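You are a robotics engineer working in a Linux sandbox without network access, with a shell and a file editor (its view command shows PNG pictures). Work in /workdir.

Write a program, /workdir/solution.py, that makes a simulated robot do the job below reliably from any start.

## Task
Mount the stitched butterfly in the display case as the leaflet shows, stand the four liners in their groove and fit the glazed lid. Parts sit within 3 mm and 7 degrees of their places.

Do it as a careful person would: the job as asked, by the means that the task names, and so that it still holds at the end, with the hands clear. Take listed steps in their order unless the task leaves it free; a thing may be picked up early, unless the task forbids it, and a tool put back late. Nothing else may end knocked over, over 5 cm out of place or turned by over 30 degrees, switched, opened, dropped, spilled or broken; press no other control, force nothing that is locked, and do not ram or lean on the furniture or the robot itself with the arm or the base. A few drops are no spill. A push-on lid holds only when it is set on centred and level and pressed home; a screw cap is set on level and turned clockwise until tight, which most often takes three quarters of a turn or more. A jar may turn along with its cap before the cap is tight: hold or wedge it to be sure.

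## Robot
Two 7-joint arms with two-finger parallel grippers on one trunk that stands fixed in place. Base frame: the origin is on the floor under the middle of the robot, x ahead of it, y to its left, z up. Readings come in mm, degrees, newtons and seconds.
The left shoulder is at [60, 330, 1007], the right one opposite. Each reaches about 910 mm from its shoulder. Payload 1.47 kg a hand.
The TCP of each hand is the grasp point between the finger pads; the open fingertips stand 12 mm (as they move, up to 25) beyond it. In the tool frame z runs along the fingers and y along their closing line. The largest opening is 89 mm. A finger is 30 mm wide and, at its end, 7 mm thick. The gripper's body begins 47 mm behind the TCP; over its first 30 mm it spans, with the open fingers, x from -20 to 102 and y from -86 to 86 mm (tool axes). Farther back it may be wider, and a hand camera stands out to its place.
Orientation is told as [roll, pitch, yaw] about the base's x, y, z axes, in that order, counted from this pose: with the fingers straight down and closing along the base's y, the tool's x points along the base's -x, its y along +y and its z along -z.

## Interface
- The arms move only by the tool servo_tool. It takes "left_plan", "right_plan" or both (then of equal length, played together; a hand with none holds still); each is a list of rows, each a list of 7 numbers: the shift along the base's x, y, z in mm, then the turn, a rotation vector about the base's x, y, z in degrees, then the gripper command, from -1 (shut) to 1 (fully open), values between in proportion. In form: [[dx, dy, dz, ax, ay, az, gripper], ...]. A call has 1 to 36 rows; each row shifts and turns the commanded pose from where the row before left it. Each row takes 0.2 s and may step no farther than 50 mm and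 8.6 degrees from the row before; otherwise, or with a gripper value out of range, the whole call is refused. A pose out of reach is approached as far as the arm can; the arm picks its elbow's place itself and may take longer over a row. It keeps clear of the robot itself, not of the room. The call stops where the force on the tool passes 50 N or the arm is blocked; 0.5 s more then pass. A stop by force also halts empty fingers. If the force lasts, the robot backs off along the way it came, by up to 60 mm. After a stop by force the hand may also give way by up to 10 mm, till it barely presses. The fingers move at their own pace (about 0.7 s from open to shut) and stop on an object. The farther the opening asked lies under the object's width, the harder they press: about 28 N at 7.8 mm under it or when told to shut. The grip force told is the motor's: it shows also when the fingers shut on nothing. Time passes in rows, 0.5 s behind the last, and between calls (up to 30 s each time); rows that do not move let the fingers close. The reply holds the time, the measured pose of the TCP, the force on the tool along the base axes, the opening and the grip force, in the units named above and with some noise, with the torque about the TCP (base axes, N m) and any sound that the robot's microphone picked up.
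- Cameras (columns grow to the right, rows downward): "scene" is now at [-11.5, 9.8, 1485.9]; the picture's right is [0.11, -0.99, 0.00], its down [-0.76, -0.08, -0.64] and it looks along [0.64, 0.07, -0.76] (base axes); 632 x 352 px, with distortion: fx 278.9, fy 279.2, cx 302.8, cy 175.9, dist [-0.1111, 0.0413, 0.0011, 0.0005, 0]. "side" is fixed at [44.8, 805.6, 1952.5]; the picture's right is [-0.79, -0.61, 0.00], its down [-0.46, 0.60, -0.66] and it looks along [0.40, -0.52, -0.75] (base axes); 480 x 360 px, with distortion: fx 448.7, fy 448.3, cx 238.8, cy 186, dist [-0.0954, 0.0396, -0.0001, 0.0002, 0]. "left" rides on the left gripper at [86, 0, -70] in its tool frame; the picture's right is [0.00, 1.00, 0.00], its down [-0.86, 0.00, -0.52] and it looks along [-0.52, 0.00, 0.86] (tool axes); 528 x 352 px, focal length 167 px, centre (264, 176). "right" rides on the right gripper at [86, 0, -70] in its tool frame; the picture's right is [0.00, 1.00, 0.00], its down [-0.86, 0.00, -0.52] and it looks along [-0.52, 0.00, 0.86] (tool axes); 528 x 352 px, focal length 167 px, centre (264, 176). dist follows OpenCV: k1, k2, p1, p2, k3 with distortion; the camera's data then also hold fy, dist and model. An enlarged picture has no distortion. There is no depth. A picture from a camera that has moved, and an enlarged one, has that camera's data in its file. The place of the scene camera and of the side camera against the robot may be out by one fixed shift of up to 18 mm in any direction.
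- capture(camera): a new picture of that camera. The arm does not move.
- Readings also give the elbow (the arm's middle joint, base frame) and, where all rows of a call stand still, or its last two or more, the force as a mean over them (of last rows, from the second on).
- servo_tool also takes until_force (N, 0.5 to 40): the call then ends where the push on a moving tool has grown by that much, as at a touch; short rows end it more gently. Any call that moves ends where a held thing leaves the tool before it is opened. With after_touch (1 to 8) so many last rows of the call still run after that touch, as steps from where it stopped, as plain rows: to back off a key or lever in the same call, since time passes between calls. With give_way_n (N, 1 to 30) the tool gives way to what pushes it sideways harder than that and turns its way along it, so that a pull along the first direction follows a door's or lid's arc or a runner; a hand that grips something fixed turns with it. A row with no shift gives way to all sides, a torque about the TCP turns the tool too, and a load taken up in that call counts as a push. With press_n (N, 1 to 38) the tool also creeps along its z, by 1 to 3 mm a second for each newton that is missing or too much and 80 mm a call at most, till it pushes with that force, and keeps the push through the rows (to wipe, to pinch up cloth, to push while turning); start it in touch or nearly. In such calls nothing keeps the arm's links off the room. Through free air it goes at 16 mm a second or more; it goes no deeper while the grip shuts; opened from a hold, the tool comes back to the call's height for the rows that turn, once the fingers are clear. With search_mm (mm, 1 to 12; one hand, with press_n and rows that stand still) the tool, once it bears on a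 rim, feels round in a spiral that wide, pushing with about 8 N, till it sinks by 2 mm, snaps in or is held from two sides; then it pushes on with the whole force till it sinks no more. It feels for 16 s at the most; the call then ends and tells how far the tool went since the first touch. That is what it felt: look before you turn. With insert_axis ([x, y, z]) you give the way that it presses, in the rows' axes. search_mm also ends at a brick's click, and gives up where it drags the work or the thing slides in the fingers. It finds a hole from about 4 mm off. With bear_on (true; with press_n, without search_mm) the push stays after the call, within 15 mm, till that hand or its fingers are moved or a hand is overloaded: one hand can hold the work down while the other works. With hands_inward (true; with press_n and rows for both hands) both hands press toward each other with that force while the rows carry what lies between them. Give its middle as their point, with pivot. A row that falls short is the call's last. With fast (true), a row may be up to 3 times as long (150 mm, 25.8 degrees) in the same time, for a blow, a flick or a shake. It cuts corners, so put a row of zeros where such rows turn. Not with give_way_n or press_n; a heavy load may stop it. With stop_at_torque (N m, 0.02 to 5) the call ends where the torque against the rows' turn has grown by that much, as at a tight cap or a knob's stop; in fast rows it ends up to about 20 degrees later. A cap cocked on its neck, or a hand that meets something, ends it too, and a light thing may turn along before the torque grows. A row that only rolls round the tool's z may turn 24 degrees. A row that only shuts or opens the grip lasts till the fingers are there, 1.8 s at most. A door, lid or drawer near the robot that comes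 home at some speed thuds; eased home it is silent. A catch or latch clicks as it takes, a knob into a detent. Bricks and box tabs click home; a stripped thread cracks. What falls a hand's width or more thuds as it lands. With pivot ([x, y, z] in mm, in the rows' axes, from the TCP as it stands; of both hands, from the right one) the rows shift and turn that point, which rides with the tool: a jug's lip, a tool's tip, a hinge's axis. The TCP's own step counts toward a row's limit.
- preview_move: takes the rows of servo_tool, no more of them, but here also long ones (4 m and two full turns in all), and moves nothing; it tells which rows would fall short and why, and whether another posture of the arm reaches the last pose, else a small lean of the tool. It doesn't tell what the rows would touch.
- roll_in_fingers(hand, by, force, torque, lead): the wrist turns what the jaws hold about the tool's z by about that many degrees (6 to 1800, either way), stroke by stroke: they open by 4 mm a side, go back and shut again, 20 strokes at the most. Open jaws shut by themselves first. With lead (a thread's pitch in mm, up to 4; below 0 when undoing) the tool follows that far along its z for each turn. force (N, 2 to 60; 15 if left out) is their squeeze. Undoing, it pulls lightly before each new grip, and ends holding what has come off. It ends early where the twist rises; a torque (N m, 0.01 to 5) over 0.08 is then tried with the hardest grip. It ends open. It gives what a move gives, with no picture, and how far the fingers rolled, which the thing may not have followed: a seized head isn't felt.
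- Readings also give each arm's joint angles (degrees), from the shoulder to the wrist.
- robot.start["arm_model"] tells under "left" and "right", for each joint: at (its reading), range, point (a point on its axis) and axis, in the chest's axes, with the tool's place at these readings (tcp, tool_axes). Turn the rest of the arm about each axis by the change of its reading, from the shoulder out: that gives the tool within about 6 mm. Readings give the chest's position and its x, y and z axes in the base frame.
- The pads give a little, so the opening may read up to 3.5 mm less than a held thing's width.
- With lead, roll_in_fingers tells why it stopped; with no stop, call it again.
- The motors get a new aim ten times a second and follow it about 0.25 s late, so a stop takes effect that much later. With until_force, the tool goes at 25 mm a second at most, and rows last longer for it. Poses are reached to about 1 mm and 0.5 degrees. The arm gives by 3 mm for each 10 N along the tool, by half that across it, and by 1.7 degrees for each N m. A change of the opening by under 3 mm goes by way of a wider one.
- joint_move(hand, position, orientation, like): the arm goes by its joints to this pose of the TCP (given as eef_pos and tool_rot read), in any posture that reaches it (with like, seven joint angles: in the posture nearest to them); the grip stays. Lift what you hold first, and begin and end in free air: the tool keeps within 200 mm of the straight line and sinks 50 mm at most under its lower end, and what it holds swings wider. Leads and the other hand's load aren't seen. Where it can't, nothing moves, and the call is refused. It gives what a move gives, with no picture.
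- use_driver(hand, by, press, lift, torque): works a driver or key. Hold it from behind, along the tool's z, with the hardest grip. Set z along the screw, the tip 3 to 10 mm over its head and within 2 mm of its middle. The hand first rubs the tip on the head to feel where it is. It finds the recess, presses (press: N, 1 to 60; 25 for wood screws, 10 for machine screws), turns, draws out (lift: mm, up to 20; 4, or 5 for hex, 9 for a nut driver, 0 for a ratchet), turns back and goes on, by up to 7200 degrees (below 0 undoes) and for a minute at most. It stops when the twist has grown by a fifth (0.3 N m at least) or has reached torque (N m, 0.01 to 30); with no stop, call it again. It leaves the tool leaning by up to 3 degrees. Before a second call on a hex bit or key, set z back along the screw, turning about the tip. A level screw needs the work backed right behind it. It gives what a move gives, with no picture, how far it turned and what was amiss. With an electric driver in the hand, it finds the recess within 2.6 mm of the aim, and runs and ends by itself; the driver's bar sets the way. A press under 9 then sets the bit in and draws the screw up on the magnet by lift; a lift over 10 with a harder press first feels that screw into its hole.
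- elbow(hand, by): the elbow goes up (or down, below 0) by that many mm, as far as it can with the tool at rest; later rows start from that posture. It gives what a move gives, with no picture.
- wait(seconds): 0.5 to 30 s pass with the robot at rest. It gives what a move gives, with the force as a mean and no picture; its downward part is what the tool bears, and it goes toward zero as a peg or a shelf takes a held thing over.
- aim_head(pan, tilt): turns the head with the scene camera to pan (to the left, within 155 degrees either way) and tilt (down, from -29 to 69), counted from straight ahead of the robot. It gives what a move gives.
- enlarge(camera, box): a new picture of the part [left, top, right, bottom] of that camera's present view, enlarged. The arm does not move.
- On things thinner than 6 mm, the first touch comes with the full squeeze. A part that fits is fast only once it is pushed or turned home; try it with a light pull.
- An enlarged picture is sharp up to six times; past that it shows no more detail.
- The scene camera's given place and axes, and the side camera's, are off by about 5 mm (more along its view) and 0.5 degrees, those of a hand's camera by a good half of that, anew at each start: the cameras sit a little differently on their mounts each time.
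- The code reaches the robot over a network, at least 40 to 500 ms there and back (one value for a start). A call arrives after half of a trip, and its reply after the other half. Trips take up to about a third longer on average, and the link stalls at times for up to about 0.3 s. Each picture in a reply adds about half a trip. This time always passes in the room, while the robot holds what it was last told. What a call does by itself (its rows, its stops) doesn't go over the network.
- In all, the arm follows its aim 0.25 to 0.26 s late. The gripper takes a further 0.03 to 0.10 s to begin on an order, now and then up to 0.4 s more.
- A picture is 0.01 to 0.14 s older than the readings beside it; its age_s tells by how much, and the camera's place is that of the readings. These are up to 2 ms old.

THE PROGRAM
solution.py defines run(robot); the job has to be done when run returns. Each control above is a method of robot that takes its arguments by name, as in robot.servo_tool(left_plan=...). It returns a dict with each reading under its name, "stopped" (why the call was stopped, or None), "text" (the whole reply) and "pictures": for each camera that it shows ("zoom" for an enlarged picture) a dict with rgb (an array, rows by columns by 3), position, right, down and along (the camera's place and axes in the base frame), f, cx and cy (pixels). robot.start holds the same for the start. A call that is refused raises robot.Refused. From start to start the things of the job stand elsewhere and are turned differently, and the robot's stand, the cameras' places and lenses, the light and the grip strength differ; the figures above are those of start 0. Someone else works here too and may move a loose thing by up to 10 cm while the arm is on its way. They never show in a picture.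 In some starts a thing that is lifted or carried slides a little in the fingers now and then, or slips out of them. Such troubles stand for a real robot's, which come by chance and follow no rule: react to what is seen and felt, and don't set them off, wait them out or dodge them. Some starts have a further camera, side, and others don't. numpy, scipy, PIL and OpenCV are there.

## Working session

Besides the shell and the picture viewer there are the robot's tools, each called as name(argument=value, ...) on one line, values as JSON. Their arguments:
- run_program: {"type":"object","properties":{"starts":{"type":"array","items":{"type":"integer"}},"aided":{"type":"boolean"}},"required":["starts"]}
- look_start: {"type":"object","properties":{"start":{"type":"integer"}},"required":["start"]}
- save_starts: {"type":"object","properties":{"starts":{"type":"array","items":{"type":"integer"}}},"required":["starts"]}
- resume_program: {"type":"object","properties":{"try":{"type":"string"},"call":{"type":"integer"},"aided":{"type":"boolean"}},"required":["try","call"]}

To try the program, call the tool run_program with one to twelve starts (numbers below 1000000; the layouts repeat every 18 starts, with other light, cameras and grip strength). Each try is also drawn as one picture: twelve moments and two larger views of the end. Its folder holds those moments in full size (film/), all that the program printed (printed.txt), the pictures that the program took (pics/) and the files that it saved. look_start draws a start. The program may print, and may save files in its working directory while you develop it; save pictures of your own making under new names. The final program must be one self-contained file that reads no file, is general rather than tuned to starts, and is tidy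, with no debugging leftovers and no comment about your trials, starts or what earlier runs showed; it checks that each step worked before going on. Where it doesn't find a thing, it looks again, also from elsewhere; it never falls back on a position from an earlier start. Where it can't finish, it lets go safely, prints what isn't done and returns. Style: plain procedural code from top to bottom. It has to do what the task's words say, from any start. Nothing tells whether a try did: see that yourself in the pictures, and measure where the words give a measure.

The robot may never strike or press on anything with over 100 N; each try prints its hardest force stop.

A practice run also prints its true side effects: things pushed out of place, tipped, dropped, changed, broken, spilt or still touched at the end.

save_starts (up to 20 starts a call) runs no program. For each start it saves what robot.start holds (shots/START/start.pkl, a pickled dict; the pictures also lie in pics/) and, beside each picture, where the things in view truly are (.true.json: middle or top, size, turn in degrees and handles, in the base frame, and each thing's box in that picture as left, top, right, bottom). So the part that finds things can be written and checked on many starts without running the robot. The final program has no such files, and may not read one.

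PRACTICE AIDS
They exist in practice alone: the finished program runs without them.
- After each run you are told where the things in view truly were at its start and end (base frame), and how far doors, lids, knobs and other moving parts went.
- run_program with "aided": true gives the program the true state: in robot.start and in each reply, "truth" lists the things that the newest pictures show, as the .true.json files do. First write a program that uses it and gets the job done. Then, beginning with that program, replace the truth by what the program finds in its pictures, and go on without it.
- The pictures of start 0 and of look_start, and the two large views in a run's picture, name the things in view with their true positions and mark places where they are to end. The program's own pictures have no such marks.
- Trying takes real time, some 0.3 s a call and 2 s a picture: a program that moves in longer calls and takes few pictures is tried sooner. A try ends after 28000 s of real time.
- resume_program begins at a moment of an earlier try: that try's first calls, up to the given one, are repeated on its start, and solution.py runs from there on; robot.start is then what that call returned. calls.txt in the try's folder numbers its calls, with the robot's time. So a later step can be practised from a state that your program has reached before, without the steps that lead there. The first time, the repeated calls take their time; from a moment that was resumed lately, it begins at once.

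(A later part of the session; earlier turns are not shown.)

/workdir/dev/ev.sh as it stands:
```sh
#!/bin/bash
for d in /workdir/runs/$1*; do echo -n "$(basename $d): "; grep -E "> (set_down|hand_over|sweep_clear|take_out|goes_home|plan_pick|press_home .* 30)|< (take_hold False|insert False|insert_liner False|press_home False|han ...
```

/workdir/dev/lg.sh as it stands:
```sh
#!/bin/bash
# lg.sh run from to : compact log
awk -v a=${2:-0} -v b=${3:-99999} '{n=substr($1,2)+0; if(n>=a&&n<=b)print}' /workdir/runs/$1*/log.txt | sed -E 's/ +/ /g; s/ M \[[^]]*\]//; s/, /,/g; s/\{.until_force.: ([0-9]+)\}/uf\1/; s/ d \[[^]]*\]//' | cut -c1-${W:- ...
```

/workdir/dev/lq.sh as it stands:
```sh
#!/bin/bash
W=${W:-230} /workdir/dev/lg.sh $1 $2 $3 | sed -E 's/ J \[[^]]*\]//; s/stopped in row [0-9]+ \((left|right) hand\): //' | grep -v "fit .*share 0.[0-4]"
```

run_program(starts=[523,524,525,526,527,528,529,530,531,532,533,534])

```text
start 523: the program ran to its end; ended at 737 s after 478 calls; force stops 0; side effects: none; picture: runs/039_start523/film.png
truly, at the start (base frame, mm): display case middle [737.0, -51.0, 756.0], turned -89.0 degrees; hind wing middle [540.0, 151.0, 755.0], turned -94.0 degrees; fore wing middle [633.0, 160.0, 759.0], turned -94.0 degrees; hind wing middle [548.0, 283.0, 755.0], turned -94.0 degrees; fore wing middle [639.0, 262.0, 759.0], turned -94.0 degrees; butterfly body middle [547.0, 217.0, 763.0], turned -94.0 degrees; long liner middle [613.0, -69.0, 763.0], turned -90.0 degrees; long liner middle [577.0, -69.0, 763.0], turned -90.0 degrees; short liner middle [541.0, -69.0, 763.0], turned -90.0 degrees; short liner middle [505.0, -69.0, 763.0], turned -90.0 degrees; glazed lid middle [617.0, -308.0, 754.0], turned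 100.0 degrees; wing board middle [590.0, 214.0, 747.0], turned -94.0 degrees; liner block middle [559.0, -69.0, 747.0], turned -90.0 degrees
truly, at the end (base frame, mm): display case middle [736.0, -51.0, 756.0], turned -89.0 degrees; hind wing middle [716.0, -27.0, 755.0], turned -89.0 degrees; fore wing middle [759.0, -14.0, 759.0], turned -89.0 degrees; hind wing middle [717.0, -76.0, 755.0], turned -89.0 degrees; fore wing middle [760.0, -87.0, 759.0], turned -88.0 degrees; butterfly body middle [733.0, -51.0, 763.0], turned -89.0 degrees; long liner middle [803.0, -50.0, 763.0], turned -89.0 degrees; long liner middle [670.0, -53.0, 763.0], turned -89.0 degrees; short liner middle [734.0, 31.0, 763.0], turned 1.0 degrees; short liner middle [738.0, -133.0, 763.0], turned 1.0 degrees; glazed lid middle [738.0, -51.0, 786.0], turned 91.0 degrees; wing board middle [589.0, 215.0, 747.0], turned -94.0 degrees
calls 478 real 1320 sim 736.7 mounted 10

start 524: the program ran to its end; ended at 844 s after 520 calls; force stops 0; side effects: none; picture: runs/039_start524/film.png
truly, at the start (base frame, mm): display case middle [676.0, -83.0, 756.0], turned -91.0 degrees; hind wing middle [662.0, 185.0, 750.0], turned 25.0 degrees; fore wing middle [563.0, 115.0, 759.0], turned -92.0 degrees; hind wing middle [475.0, 235.0, 755.0], turned -92.0 degrees; fore wing middle [566.0, 217.0, 759.0], turned -92.0 degrees; butterfly body middle [657.0, 99.0, 757.0], turned 146.0 degrees; long liner middle [562.0, -85.0, 763.0], turned -90.0 degrees; long liner middle [526.0, -85.0, 763.0], turned -90.0 degrees; short liner middle [490.0, -85.0, 763.0], turned -90.0 degrees; short liner middle [454.0, -85.0, 763.0], turned -90.0 degrees; glazed lid middle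 [576.0, -390.0, 754.0], turned -93.0 degrees; wing board middle [519.0, 167.0, 747.0], turned -92.0 degrees; liner block middle [508.0, -85.0, 747.0], turned -90.0 degrees; linen square middle [843.0, -523.0, 753.0]; wool pressing mat middle [840.0, -520.0, 746.0], turned -90.0 degrees; embroidery hoop middle [754.0, 189.0, 744.0], turned -20.0 degrees
truly, at the end (base frame, mm): display case middle [675.0, -84.0, 756.0], turned -91.0 degrees; hind wing middle [656.0, -59.0, 755.0], turned -90.0 degrees; fore wing middle [699.0, -47.0, 759.0], turned -92.0 degrees; hind wing middle [655.0, -108.0, 755.0], turned -91.0 degrees; fore wing middle [697.0, -121.0, 759.0], turned -91.0 degrees; butterfly body middle [672.0, -83.0, 763.0], turned -91.0 degrees; long liner middle [742.0, -85.0, 763.0], turned -91.0 degrees; long liner middle [609.0, -82.0, 763.0], turned -91.0 degrees; short liner middle [677.0, -2.0, 763.0], turned -1.0 degrees; short liner middle [673.0, -165.0, 763.0], turned 179.0 degrees; glazed lid middle [675.0, -83.0, 786.0], turned -92.0 degrees; wing board middle [519.0, 167.0, 747.0], turned -92.0 degrees; lint roller middle [710.0, 410.0, 766.0], turned -85.0 degrees
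calls 520 real 1434 sim 844.4 mounted 10

start 525: the program ran to its end; ended at 774 s after 478 calls; force stops 0; side effects: none; picture: runs/039_start525/film.png
truly, at the start (base frame, mm): display case middle [731.0, -27.0, 756.0], turned -90.0 degrees; hind wing middle [538.0, 122.0, 755.0], turned -83.0 degrees; fore wing middle [628.0, 148.0, 759.0], turned -83.0 degrees; hind wing middle [523.0, 254.0, 755.0], turned -83.0 degrees; fore wing middle [616.0, 249.0, 759.0], turned -83.0 degrees; butterfly body middle [534.0, 188.0, 763.0], turned -83.0 degrees; long liner middle [608.0, -50.0, 763.0], turned -97.0 degrees; long liner middle [572.0, -46.0, 763.0], turned -97.0 degrees; short liner middle [536.0, -41.0, 763.0], turned -97.0 degrees; short liner middle [501.0, -36.0, 763.0], turned -97.0 degrees; glazed lid middle [599.0, -339.0, 754.0], turned -109.0 degrees; wing board middle [576.0, 193.0, 747.0], turned -83.0 degrees; liner block middle [554.0, -43.0, 747.0], turned -97.0 degrees
truly, at the end (base frame, mm): display case middle [731.0, -29.0, 756.0], turned -91.0 degrees; hind wing middle [712.0, -4.0, 755.0], turned -91.0 degrees; fore wing middle [755.0, 7.0, 759.0], turned -91.0 degrees; hind wing middle [711.0, -53.0, 755.0], turned -91.0 degrees; fore wing middle [755.0, -66.0, 759.0], turned -91.0 degrees; butterfly body middle [729.0, -29.0, 763.0], turned -91.0 degrees; long liner middle [798.0, -30.0, 763.0], turned -91.0 degrees; long liner middle [665.0, -28.0, 763.0], turned -91.0 degrees; short liner middle [732.0, 53.0, 763.0], turned -1.0 degrees; short liner middle [731.0, -111.0, 763.0], turned -1.0 degrees; glazed lid middle [733.0, -28.0, 786.0], turned -91.0 degrees; wing board middle [576.0,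 193.0, 747.0], turned -83.0 degrees
calls 478 real 1332 sim 773.9 mounted 10

start 526: the program ran to its end; ended at 724 s after 470 calls; force stops 0; side effects: none; picture: runs/039_start526/film.png
truly, at the start (base frame, mm): display case middle [672.0, -53.0, 756.0], turned -88.0 degrees; hind wing middle [491.0, 133.0, 755.0], turned -95.0 degrees; fore wing middle [656.0, 137.0, 753.0], turned 168.0 degrees; hind wing middle [503.0, 265.0, 755.0], turned -95.0 degrees; fore wing middle [593.0, 242.0, 759.0], turned -95.0 degrees; butterfly body middle [500.0, 199.0, 763.0], turned -95.0 degrees; long liner middle [562.0, -35.0, 763.0], turned -90.0 degrees; long liner middle [526.0, -35.0, 763.0], turned -90.0 degrees; short liner middle [490.0, -35.0, 763.0], turned -90.0 degrees; short liner middle [454.0, -35.0, 763.0], turned -90.0 degrees; glazed lid middle [562.0, -374.0, 754.0], turned -97.0 degrees; liner block middle [508.0, -35.0, 747.0], turned -90.0 degrees; wing board middle [543.0, 195.0, 747.0], turned -95.0 degrees; embroidery hoop middle [754.0, 238.0, 744.0], turned -20.0 degrees
truly, at the end (base frame, mm): display case middle [672.0, -65.0, 756.0], turned -88.0 degrees; hind wing middle [651.0, -41.0, 755.0], turned -88.0 degrees; fore wing middle [694.0, -27.0, 759.0], turned -88.0 degrees; hind wing middle [653.0, -90.0, 755.0], turned -88.0 degrees; fore wing middle [697.0, -100.0, 759.0], turned -87.0 degrees; butterfly body middle [669.0, -65.0, 763.0], turned -88.0 degrees; long liner middle [739.0, -62.0, 763.0], turned -88.0 degrees; long liner middle [606.0, -67.0, 763.0], turned -88.0 degrees; short liner middle [669.0, 17.0, 763.0], turned 2.0 degrees; short liner middle [675.0, -146.0, 763.0], turned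 2.0 degrees; glazed lid middle [674.0, -64.0, 786.0], turned -88.0 degrees; wing board middle [543.0, 195.0, 747.0], turned -95.0 degrees; lint roller middle [710.0, 460.0, 766.0], turned -85.0 degrees
calls 470 real 1157 sim 723.5 mounted 10

start 527: the program ran to its end; ended at 920 s after 496 calls; force stops 0; side effects: none; picture: runs/039_start527/film.png
truly, at the start (base frame, mm): display case middle [623.0, -95.0, 756.0], turned -90.0 degrees; hind wing middle [416.0, 78.0, 755.0], turned -88.0 degrees; fore wing middle [507.0, 96.0, 759.0], turned -88.0 degrees; hind wing middle [412.0, 210.0, 755.0], turned -88.0 degrees; fore wing middle [504.0, 198.0, 759.0], turned -88.0 degrees; butterfly body middle [417.0, 144.0, 763.0], turned -88.0 degrees; long liner middle [511.0, -79.0, 763.0], turned -92.0 degrees; long liner middle [475.0, -78.0, 763.0], turned -92.0 degrees; short liner middle [439.0, -77.0, 763.0], turned -92.0 degrees; short liner middle [403.0, -76.0, 763.0], turned -92.0 degrees; glazed lid middle [476.0, -320.0, 754.0], turned -17.0 degrees; wing board middle [460.0, 145.0, 747.0], turned -88.0 degrees; liner block middle [457.0, -78.0, 747.0], turned -92.0 degrees; embroidery hoop middle [704.0, 188.0, 744.0], turned -20.0 degrees; lint roller middle [660.0, 410.0, 766.0], turned -85.0 degrees; butterfly leaflet middle [830.0, -85.0, 873.0], turned -90.0 degrees
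truly, at the end (base frame, mm): display case middle [621.0, -105.0, 756.0], turned -89.0 degrees; hind wing middle [601.0, -81.0, 755.0], turned -89.0 degrees; fore wing middle [644.0, -68.0, 759.0], turned -89.0 degrees; hind wing middle [602.0, -130.0, 755.0], turned -89.0 degrees; fore wing middle [645.0, -142.0, 759.0], turned -88.0 degrees; butterfly body middle [619.0, -105.0, 763.0], turned -89.0 degrees; long liner middle [688.0, -104.0, 763.0], turned -89.0 degrees; long liner middle [555.0, -106.0, 763.0], turned -89.0 degrees; short liner middle [620.0, -23.0, 763.0], turned 1.0 degrees; short liner middle [622.0, -187.0, 763.0], turned 0.0 degrees; glazed lid middle [622.0, -106.0, 786.0], turned -89.0 degrees; lint roller middle [660.0, 410.0, 766.0], turned -85.0 degrees; wing board middle [460.0, 146.0, 747.0], turned -88.0 degrees
calls 496 real 1300 sim 919.4 mounted 10

start 528: the program ran to its end; ended at 836 s after 586 calls; force stops 0; side effects: none; picture: runs/039_start528/film.png
truly, at the start (base frame, mm): display case middle [637.0, 65.0, 756.0], turned -90.0 degrees; hind wing middle [432.0, 220.0, 755.0], turned -86.0 degrees; fore wing middle [614.0, 254.0, 753.0], turned 91.0 degrees; hind wing middle [422.0, 351.0, 755.0], turned -86.0 degrees; fore wing middle [514.0, 344.0, 759.0], turned -86.0 degrees; butterfly body middle [430.0, 286.0, 763.0], turned -86.0 degrees; long liner middle [527.0, 39.0, 763.0], turned -90.0 degrees; long liner middle [491.0, 39.0, 763.0], turned -90.0 degrees; short liner middle [455.0, 39.0, 763.0], turned -90.0 degrees; short liner middle [419.0, 39.0, 763.0], turned -90.0 degrees; glazed lid middle [490.0, -260.0, 754.0], turned -41.0 degrees; liner block middle [473.0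, 39.0, 747.0], turned -90.0 degrees; wing board middle [473.0, 289.0, 747.0], turned -86.0 degrees
truly, at the end (base frame, mm): display case middle [638.0, 62.0, 756.0], turned -90.0 degrees; hind wing middle [618.0, 87.0, 755.0], turned -90.0 degrees; fore wing middle [661.0, 99.0, 759.0], turned -90.0 degrees; hind wing middle [618.0, 37.0, 755.0], turned -90.0 degrees; fore wing middle [661.0, 26.0, 759.0], turned -90.0 degrees; butterfly body middle [635.0, 62.0, 763.0], turned -90.0 degrees; long liner middle [705.0, 62.0, 763.0], turned -90.0 degrees; long liner middle [571.0, 62.0, 763.0], turned -90.0 degrees; short liner middle [638.0, 144.0, 763.0], turned 0.0 degrees; short liner middle [639.0, -20.0, 763.0], turned 0.0 degrees; glazed lid middle [639.0, 63.0, 786.0], turned -89.0 degrees; wing board middle [473.0, 289.0, 747.0], turned -86.0 degrees; lint roller middle [660.0, 560.0, 766.0], turned -85.0 degrees
truly, parts that move: teal iron dial turns from 0 (shut) to 270 (open) degrees: 0 at the start, 0 to 0 on the way, 0 at the end
calls 586 real 1338 sim 835.5 mounted 10

start 529: the program ran to its end; ended at 843 s after 534 calls; force stops 0; side effects: none; picture: runs/039_start529/film.png
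truly, at the start (base frame, mm): display case middle [631.0, 4.0, 756.0], turned -94.0 degrees; hind wing middle [441.0, 174.0, 755.0], turned -81.0 degrees; fore wing middle [619.0, 234.0, 753.0], turned -148.0 degrees; hind wing middle [421.0, 304.0, 755.0], turned -81.0 degrees; fore wing middle [515.0, 304.0, 759.0], turned -81.0 degrees; butterfly body middle [435.0, 240.0, 763.0], turned -81.0 degrees; long liner middle [512.0, 15.0, 763.0], turned -90.0 degrees; long liner middle [476.0, 15.0, 763.0], turned -90.0 degrees; short liner middle [440.0, 15.0, 763.0], turned -90.0 degrees; short liner middle [404.0, 15.0, 763.0], turned -90.0 degrees; glazed lid middle [507.0, -248.0, 754.0], turned 104.0 degrees; wing board middle [477.0, 246.0, 747.0], turned -81.0 degrees; liner block middle [458.0, 15.0, 747.0], turned -90.0 degrees; embroidery hoop middle [704.0, 288.0, 744.0], turned -20.0 degrees; lint roller middle [660.0, 510.0, 766.0], turned -85.0 degrees
truly, at the end (base frame, mm): display case middle [630.0, 2.0, 756.0], turned -94.0 degrees; hind wing middle [612.0, 28.0, 755.0], turned -94.0 degrees; fore wing middle [656.0, 37.0, 759.0], turned -94.0 degrees; hind wing middle [608.0, -21.0, 755.0], turned -94.0 degrees; fore wing middle [651.0, -36.0, 759.0], turned -94.0 degrees; butterfly body middle [627.0, 2.0, 763.0], turned -94.0 degrees; long liner middle [696.0, -2.0, 763.0], turned -94.0 degrees; long liner middle [564.0, 6.0, 763.0], turned -94.0 degrees; short liner middle [635.0, 84.0, 763.0], turned -4.0 degrees; short liner middle [624.0, -79.0, 763.0], turned -4.0 degrees; glazed lid middle [630.0, 3.0, 786.0], turned 86.0 degrees; wing board middle [477.0, 246.0, 747.0], turned -81.0 degrees; lint roller middle [660.0, 510.0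, 766.0], turned -85.0 degrees
calls 534 real 1319 sim 842.8 mounted 10

start 530: the program ran to its end; ended at 672 s after 480 calls; force stops 0; side effects: none; picture: runs/039_start530/film.png
truly, at the start (base frame, mm): display case middle [680.0, -1.0, 756.0], turned -87.0 degrees; hind wing middle [512.0, 220.0, 755.0], turned -90.0 degrees; fore wing middle [605.0, 235.0, 759.0], turned -90.0 degrees; hind wing middle [513.0, 352.0, 755.0], turned -90.0 degrees; fore wing middle [605.0, 337.0, 759.0], turned -90.0 degrees; butterfly body middle [516.0, 286.0, 763.0], turned -90.0 degrees; long liner middle [558.0, 4.0, 763.0], turned -90.0 degrees; long liner middle [522.0, 4.0, 763.0], turned -90.0 degrees; short liner middle [486.0, 4.0, 763.0], turned -90.0 degrees; short liner middle [450.0, 4.0, 763.0], turned -90.0 degrees; glazed lid middle [539.0, -251.0, 754.0], turned -111.0 degrees; liner block middle [504.0, 4.0, 747.0], turned -90.0 degrees; wing board middle [559.0, 286.0, 747.0], turned -90.0 degrees
truly, at the end (base frame, mm): display case middle [680.0, -10.0, 756.0], turned -87.0 degrees; hind wing middle [659.0, 14.0, 755.0], turned -87.0 degrees; fore wing middle [701.0, 27.0, 759.0], turned -88.0 degrees; hind wing middle [661.0, -36.0, 755.0], turned -88.0 degrees; fore wing middle [705.0, -46.0, 759.0], turned -87.0 degrees; butterfly body middle [677.0, -11.0, 763.0], turned -87.0 degrees; long liner middle [746.0, -7.0, 763.0], turned -87.0 degrees; long liner middle [613.0, -13.0, 763.0], turned -87.0 degrees; short liner middle [675.0, 71.0, 763.0], turned 3.0 degrees; short liner middle [684.0, -92.0, 763.0], turned 3.0 degrees; glazed lid middle [680.0, -9.0, 786.0], turned -87.0 degrees; wing board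 middle [559.0, 286.0, 747.0], turned -90.0 degrees; lint roller middle [710.0, 510.0, 766.0], turned -85.0 degrees
calls 480 real 1227 sim 672.0 mounted 10

start 531: the program ran to its end; ended at 960 s after 578 calls; force stops 0; side effects: none; picture: runs/039_start531/film.png
truly, at the start (base frame, mm): display case middle [625.0, -63.0, 756.0], turned -88.0 degrees; hind wing middle [449.0, 141.0, 755.0], turned -91.0 degrees; fore wing middle [612.0, 134.0, 753.0], turned 3.0 degrees; hind wing middle [452.0, 273.0, 755.0], turned -91.0 degrees; fore wing middle [544.0, 256.0, 759.0], turned -91.0 degrees; butterfly body middle [454.0, 207.0, 763.0], turned -91.0 degrees; long liner middle [510.0, -35.0, 763.0], turned -89.0 degrees; long liner middle [474.0, -36.0, 763.0], turned -89.0 degrees; short liner middle [438.0, -36.0, 763.0], turned -89.0 degrees; short liner middle [402.0, -37.0, 763.0], turned -89.0 degrees; glazed lid middle [467.0, -296.0, 754.0], turned -93.0 degrees; wing board middle [497.0, 206.0, 747.0], turned -91.0 degrees; liner block middle [456.0, -36.0, 747.0], turned -89.0 degrees; embroidery hoop middle [704.0, 238.0, 744.0], turned -20.0 degrees; lint roller middle [660.0, 460.0, 766.0], turned -85.0 degrees
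truly, at the end (base frame, mm): display case middle [626.0, -64.0, 756.0], turned -88.0 degrees; hind wing middle [605.0, -40.0, 755.0], turned -88.0 degrees; fore wing middle [648.0, -26.0, 759.0], turned -87.0 degrees; hind wing middle [607.0, -89.0, 755.0], turned -88.0 degrees; fore wing middle [651.0, -100.0, 759.0], turned -88.0 degrees; butterfly body middle [623.0, -64.0, 763.0], turned -88.0 degrees; long liner middle [693.0, -62.0, 763.0], turned -88.0 degrees; long liner middle [560.0, -67.0, 763.0], turned -87.0 degrees; short liner middle [622.0, 18.0, 763.0], turned 3.0 degrees; short liner middle [629.0, -146.0, 763.0], turned 2.0 degrees; glazed lid middle [627.0, -64.0, 786.0], turned -88.0 degrees; wing board middle [497.0, 206.0, 747.0], turned -91.0 degrees; lint roller middle [660.0, 460.0, 766.0], turned -85.0 degrees
calls 578 real 1378 sim 960.3 mounted 10

start 532: the program ran to its end; ended at 712 s after 487 calls; force stops 0; side effects: none; picture: runs/039_start532/film.png
truly, at the start (base frame, mm): display case middle [672.0, 67.0, 756.0], turned -91.0 degrees; hind wing middle [483.0, 244.0, 755.0], turned -96.0 degrees; fore wing middle [576.0, 250.0, 759.0], turned -96.0 degrees; hind wing middle [496.0, 376.0, 755.0], turned -96.0 degrees; fore wing middle [586.0, 352.0, 759.0], turned -96.0 degrees; butterfly body middle [667.0, 278.0, 757.0], turned -174.0 degrees; long liner middle [562.0, 65.0, 763.0], turned -90.0 degrees; long liner middle [526.0, 65.0, 763.0], turned -90.0 degrees; short liner middle [490.0, 65.0, 763.0], turned -90.0 degrees; short liner middle [454.0, 65.0, 763.0], turned -90.0 degrees; glazed lid middle [547.0, -166.0, 754.0], turned 99.0 degrees; wing board middle [536.0, 306.0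, 747.0], turned -96.0 degrees; liner block middle [508.0, 65.0, 747.0], turned -90.0 degrees; embroidery hoop middle [754.0, 338.0, 744.0], turned -20.0 degrees
truly, at the end (base frame, mm): display case middle [670.0, 56.0, 756.0], turned -91.0 degrees; hind wing middle [651.0, 82.0, 755.0], turned -91.0 degrees; fore wing middle [695.0, 92.0, 759.0], turned -92.0 degrees; hind wing middle [650.0, 32.0, 755.0], turned -92.0 degrees; fore wing middle [693.0, 19.0, 759.0], turned -91.0 degrees; butterfly body middle [668.0, 56.0, 763.0], turned -91.0 degrees; long liner middle [737.0, 55.0, 763.0], turned 89.0 degrees; long liner middle [604.0, 58.0, 763.0], turned -91.0 degrees; short liner middle [672.0, 138.0, 763.0], turned -1.0 degrees; short liner middle [669.0, -25.0, 763.0], turned -1.0 degrees; glazed lid middle [671.0, 57.0, 786.0], turned 89.0 degrees; wing board middle [535.0, 306.0, 747.0], turned -96.0 degrees; lint roller middle [710.0, 560.0, 766.0], turned -85.0 degrees
calls 487 real 1138 sim 711.6 mounted 10

start 533: the program ran to its end; ended at 789 s after 535 calls; force stops 0; side effects: none; picture: runs/039_start533/film.png
truly, at the start (base frame, mm): display case middle [778.0, -49.0, 756.0], turned -90.0 degrees; hind wing middle [599.0, 139.0, 755.0], turned -90.0 degrees; fore wing middle [755.0, 143.0, 753.0], turned -119.0 degrees; hind wing middle [599.0, 271.0, 755.0], turned -90.0 degrees; fore wing middle [691.0, 256.0, 759.0], turned -90.0 degrees; butterfly body middle [602.0, 205.0, 763.0], turned -90.0 degrees; long liner middle [662.0, -35.0, 763.0], turned -90.0 degrees; long liner middle [626.0, -35.0, 763.0], turned -90.0 degrees; short liner middle [590.0, -35.0, 763.0], turned -90.0 degrees;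 short liner middle [554.0, -35.0, 763.0], turned -90.0 degrees; glazed lid middle [639.0, -360.0, 754.0], turned -97.0 degrees; wing board middle [645.0, 205.0, 747.0], turned -90.0 degrees; liner block middle [608.0, -35.0, 747.0], turned -90.0 degrees
truly, at the end (base frame, mm): display case middle [775.0, -58.0, 756.0], turned -90.0 degrees; hind wing middle [755.0, -34.0, 755.0], turned -89.0 degrees; fore wing middle [799.0, -22.0, 759.0], turned -90.0 degrees; hind wing middle [756.0, -83.0, 755.0], turned -89.0 degrees; fore wing middle [799.0, -95.0, 759.0], turned -89.0 degrees; butterfly body middle [772.0, -58.0, 763.0], turned -90.0 degrees; long liner middle [842.0, -58.0, 763.0], turned -90.0 degrees; long liner middle [709.0, -59.0, 763.0], turned -90.0 degrees; short liner middle [774.0, 24.0, 763.0], turned 0.0 degrees; short liner middle [775.0, -140.0, 763.0], turned 0.0 degrees; glazed lid middle [776.0, -58.0, 786.0], turned -90.0 degrees
truly, parts that move: top drawer unit drawer slides from 0 (shut) to 455 (open) mm: 0 at the start, 0 to 0 on the way, 0 at the end
calls 535 real 1283 sim 788.9 mounted 10

start 534: the program ran to its end; ended at 785 s after 522 calls; force stops 0; side effects: none; picture: runs/039_start534/film.png
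truly, at the start (base frame, mm): display case middle [637.0, -35.0, 756.0], turned -90.0 degrees; hind wing middle [436.0, 135.0, 755.0], turned -91.0 degrees; fore wing middle [619.0, 128.0, 753.0], turned 163.0 degrees; hind wing middle [438.0, 267.0, 755.0], turned -91.0 degrees; fore wing middle [530.0, 251.0, 759.0], turned -91.0 degrees; butterfly body middle [441.0, 201.0, 763.0], turned -91.0 degrees; long liner middle [508.0, -32.0, 763.0], turned -95.0 degrees; long liner middle [472.0, -29.0, 763.0], turned -95.0 degrees; short liner middle [436.0, -26.0, 763.0], turned -95.0 degrees; short liner middle [401.0, -23.0, 763.0], turned -95.0 degrees; glazed lid middle [472.0, -268.0, 754.0], turned -157.0 degrees; wing board middle [484.0, 200.0, 747.0], turned -91.0 degrees; embroidery hoop middle [704.0, 238.0, 744.0], turned -20.0 degrees; lint roller middle [660.0, 460.0, 766.0], turned -85.0 degrees; liner block middle [454.0, -28.0, 747.0], turned -95.0 degrees; sponge middle [750.0, 410.0, 756.0]
truly, at the end (base frame, mm): display case middle [636.0, -46.0, 756.0], turned -90.0 degrees; hind wing middle [616.0, -21.0, 755.0], turned -90.0 degrees; fore wing middle [659.0, -9.0, 759.0], turned -90.0 degrees; hind wing middle [616.0, -70.0, 755.0], turned -90.0 degrees; fore wing middle [659.0, -82.0, 759.0], turned -89.0 degrees; butterfly body middle [633.0, -46.0, 763.0], turned -90.0 degrees; long liner middle [702.0, -45.0, 763.0], turned -90.0 degrees; long liner middle [569.0, -46.0, 763.0], turned -90.0 degrees; short liner middle [635.0, 36.0, 763.0], turned 0.0 degrees; short liner middle [636.0, -128.0, 763.0], turned 0.0 degrees; glazed lid middle [636.0, -45.0, 786.0], turned -90.0 degrees; wing board middle [483.0, 200.0, 747.0],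 turned -91.0 degrees; lint roller middle [660.0, 460.0, 766.0], turned -85.0 degrees
calls 522 real 1260 sim 784.7 mounted 10
```

```bash
cd /workdir/dev; ./ev.sh 039
```

```text
039_start523: 
039_start524: 377 SLIP;378 insert False;379 set_down Rliner;390 plan_pick Rliner;487 goes_home lid;487 press_home lid R30;
039_start525: 445 goes_home lid;445 press_home lid R30;
039_start526: 
039_start527: 
039_start528: 203 SLIP;204 insert False;205 set_down Rfore;220 plan_pick Rfore;229 hand_over Rfore;242 hand_over Rfore;349 press_home Lhind;352 press_home Rhind;355 press_home Lfore;358 press_home Rfore;
039_start529: 296 press_home Lhind;299 press_home Rhind;302 press_home Lfore;305 press_home Rfore;
039_start530: 
039_start531: 313 press_home Lhind;316 press_home Rhind;319 press_home Lfore;322 press_home Rfore;469 insert_liner False;
039_start532: 285 SLIP;285 set_down far;294 plan_pick far;
039_start533: 334 SLIP;334 set_down near;343 plan_pick near;417 SLIP;418 insert False;419 set_down Rliner;430 plan_pick Rliner;
039_start534: 166 take_hold False;178 plan_pick Lfore;188 hand_over Lfore;
```

```bash
cd /workdir/dev; python3 - <<'EOF'
import glob,re
for d in sorted(glob.glob('/workdir/runs/03[789]*')):
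    L=open(d+'/log.txt').read().split('\n')
    for i,l in enumerate(L):
        if '> is_seated' in l: nm=l
        if '< is_seated' in l and ' lid ' in nm: print(d[-3:],re.sub(' +',' ',l.split('is_seated')[1]).replace('0. ','').replace('-0. ',''),end=';')
EOF
echo; W=175 ./lq.sh 039_start525 405 440 | grep -v "fit case" | grep -v " l 1 \[0. 0. 0" | grep -vE "hover|> gauge|feel" | head -50
```

```text
500  True [-0.16 0.53 -0.15];501  True [-1.1 0.47 0.21];502  True [-0.09 -0.71 -0.25];503  True [-0.83 0.21 -0.41];504  True [0.19 0.32 0.22];506  True [ 0.81 0.62 -0.2 ];507  True [-0.74 -0.17 -0.03];508  True [-0.76 1.06 0.22];509  True [-0.94 0.81 0.12];510  True [0.24 0.06 0.01];511  True [-0.12 0.96 -0.18];505  True [-0.1 1.5 0.19];512  True [ 0.21 -1.66 -0.32];513  True [-0.66 0.36 -0.06];514  True [ 0.7 -0.19 -0.26];515  True [0.24 0.31 0.21];516  True [-0.15 0.69 0.12];517  True [-1.54 0.28 -0.48];518  True [-0.7 0.19 0.36];519  True [0.38 0.03 0.05];520  True [-0.85 0.11 0.28];521  False [ 1.6 -1.83 -0.08];522  True [ 0.59 -0.35 -0.14];523  True [-0.26 0.76 -0.09];524  False [ 0.67 -1.45 0.08];525  False [ 1.34 -2.07 0.21];526  True [-0.9 0.6 0.21];527  True [0.69 0.99 0.51];528  True [-0.37 0.69 0.17];529  True [-0.72 0.08 0.35];530  True [-0.89 0.6 -0.15];531  True [0.67 0.49 0.14];532  True [-0.37 0.56 -0.04];533  True [-0.36 0.11 ];534  True [-1.03 -0.35 0.24];
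[405] < is_seated True [ 0.35 -0.28 0. 0. 0. 0.03]
[405] > mount lid
[405] > find_large lid right [ 583.68 -524.32 740. ]
[406] . l 2 [ 0. 0. 56.2] g89 (505.3,-56.2,909.0|-90.0,14.0) F [0.6,0.2,-0.3] w 88.8 0.1
[407] . joint_move [-21.7,-31.4,1.2,136.9,0.6,74.4,-20.9] (359.7,439.8,1020.5|-90.1,0.0) t 611.6
[408] . r 6 [ 144. -84.9 -102.2] g89 (503.3,-524.9,916.6|-90.2,17.8) F [-0.9,0.4,-0.2] w 88.6 0.0
[409] fit lid [409] (583.0,-524.4,740.0|-109.1,0.0) share 0.97
[409] < find_large (583.0,-524.4,740.0|-109.1,0.0) 
[409] > pick_up lid
[409] > take_hold lid right (0.0,-75.5,41.8|90.0,0.0) 9 True
[410] . r 14 [ 8.3 25.2 -114.8] g22 (511.9,-499.9,802.1|-19.1,0.5) F [-0.4,0.3,0.5] w 21.7 0.2
[411] fit lid [411] (583.6,-524.1,740.0|-109.1,0.0) share 0.89
[411] fit lid [411] (581.2,-531.1,740.0|-109.1,0.0) share 0.66
[411] fit lid [411] (587.5,-513.1,740.0|-109.1,0.0) share 0.60
[412] . r 3 [ 0.4 0.5 -4.3] g22 (512.0,-500.1,798.2|-19.1,0.3) F [-0.4,-0.7,0.6] w 21.7 0.0
[413] . r 6 [ 0.3 0.7 -16.4] g22 uf5 (512.7,-499.1,782.0|-19.1,0.3) F [-0.4,-0.3,0.2] w 21.7 0.1
[414] . r 3 [0. 0. 0.] g0 (512.6,-499.0,782.1|-19.1,0.3) F [0.7,-0.4,-0.7] w 8.9 28.4
[414] < take_hold True 
[414] > lift_out lid right (75.5,-0.5,-42.1|-90.0,0.0)
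[415] . r 5 [ 0. 0. 14.] g0 (512.6,-498.7,795.8|-19.1,0.2) F [-0.3,-0.4,-1.5] w 8.9 27.8
[416] . r 1 [0. 0. 0.] g0 (512.8,-498.7,795.8|-19.1,0.1) F [0.6,0.6,-1.0] w 8.9 27.7
[416] < lift_out True 
[416] < pick_up [right,(75.5,-0.5,-42.1|-90.0,0.0)] 
[416] > insert lid right (75.5,-0.5,-42.1|-90.0,0.0)
[417] . r 26 [ -6. 443.6 36.3] g0 (506.4,-55.0,832.4|0.2,0.2) F [-0.5,0.2,-2.0] w 8.9 27.2
[418] . r 1 [0. 0. 0.] g0 (506.4,-55.3,832.5|0.2,0.2) F [-0.2,-0.4,-1.3] w 8.9 27.9
[420] fit lid [420,419] (582.7,-55.7,789.7|-89.6,0.5) share 0.74
[420] fit lid [420,419] (583.0,-64.0,789.2|-89.6,0.3) share 0.53
[420] fit lid [420,419] (582.9,-48.4,789.2|-89.5,0.3) share 0.52
[422] . r 3 [-0.3 0.6 -6.3] g0 (506.3,-54.6,826.2|0.1,0.4) F [-0.8,0.9,-1.8] w 8.9 27.9
[423] . r 11 [ 0. 0. -16.] g0 uf20 (506.7,-53.9,814.2|0.2,0.5) F [-3.5,-0.5,8.5] w 8.9 27.7
[424] . r 1 [0. 0. 0.] g0 (506.8,-53.8,814.2|0.2,0.5) F [-3.2,-0.9,7.3] w 8.9 27.9
[424] < insert True 
[425] . r 3 [0. 0. 0.] g14 (506.7,-53.8,814.2|0.1,0.5) F [0.3,-0.1,-0.3] w 13.7 0.1
[426] . r 5 [ 0. 0. 35.] g14 (506.0,-54.1,844.6|0.1,0.5) F [-0.6,-0.2,-0.1] w 13.7 0.0
[426] > press_home lid right
[427] . r 5 [152.3 -1.3 -9. ] g0 (659.4,-55.1,835.3|-0.1,0.2) F [0.9,-0.2,-1.2] w 0.0 22.7
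[428] . r 15 [ -1.1 -0.3 -27.2] g0 uf15 (658.3,-55.2,824.3|-0.1,0.3) F [-0.2,0.0,0.7] w 0.0 22.8 TOUCH
[429] . r 5 [-75.8 90. 11.3] g0 (580.8,35.7,834.5|0.0,0.2) F [0.2,0.2,-0.2] w 0.0 22.8
[430] . r 15 [ 1.7 -0.9 -26.4] g0 uf15 (583.9,34.7,824.3|-0.0,0.4) F [-0.1,1.3,1.8] w 0.0 22.7 TOUCH
[431] . r 7 [ -0.8 -180.8 11.3] g0 (580.7,-147.4,835.0|-0.0,0.8) F [0.2,-0.5,0.1] w 0.0 22.8
[432] . r 15 [ 2.4 1.3 -26.9] g0 uf15 (583.1,-145.6,824.3|-0.0,0.1) F [0.7,0.5,0.4] w 0.0 22.5 TOUCH
[433] . r 5 [-75.8 89.7 11.3] g0 (506.3,-57.5,835.1|0.1,0.1) F [0.2,-0.5,0.1] w 0.0 22.2
[434] . r 15 [ 1. 1.6 -27. ] g0 uf15 (508.4,-56.0,824.2|0.0,0.0) F [0.4,0.6,1.6] w 0.0 23.1 TOUCH
[435] . r 3 [ 0. 0. 35.] g0 (508.1,-56.7,858.9|-0.0,0.1) F [0.5,0.2,0.0] w 0.0 23.0
[435] < press_home True 
[435] > is_seated lid right
[439] fit lid [439,438] (584.8,-53.5,772.0|-90.2,0.0) share 0.51
[439] < is_seated False [ 1.34 -2.07 0. 0. 0. 0.21]
[439] > find_loose_lid
```

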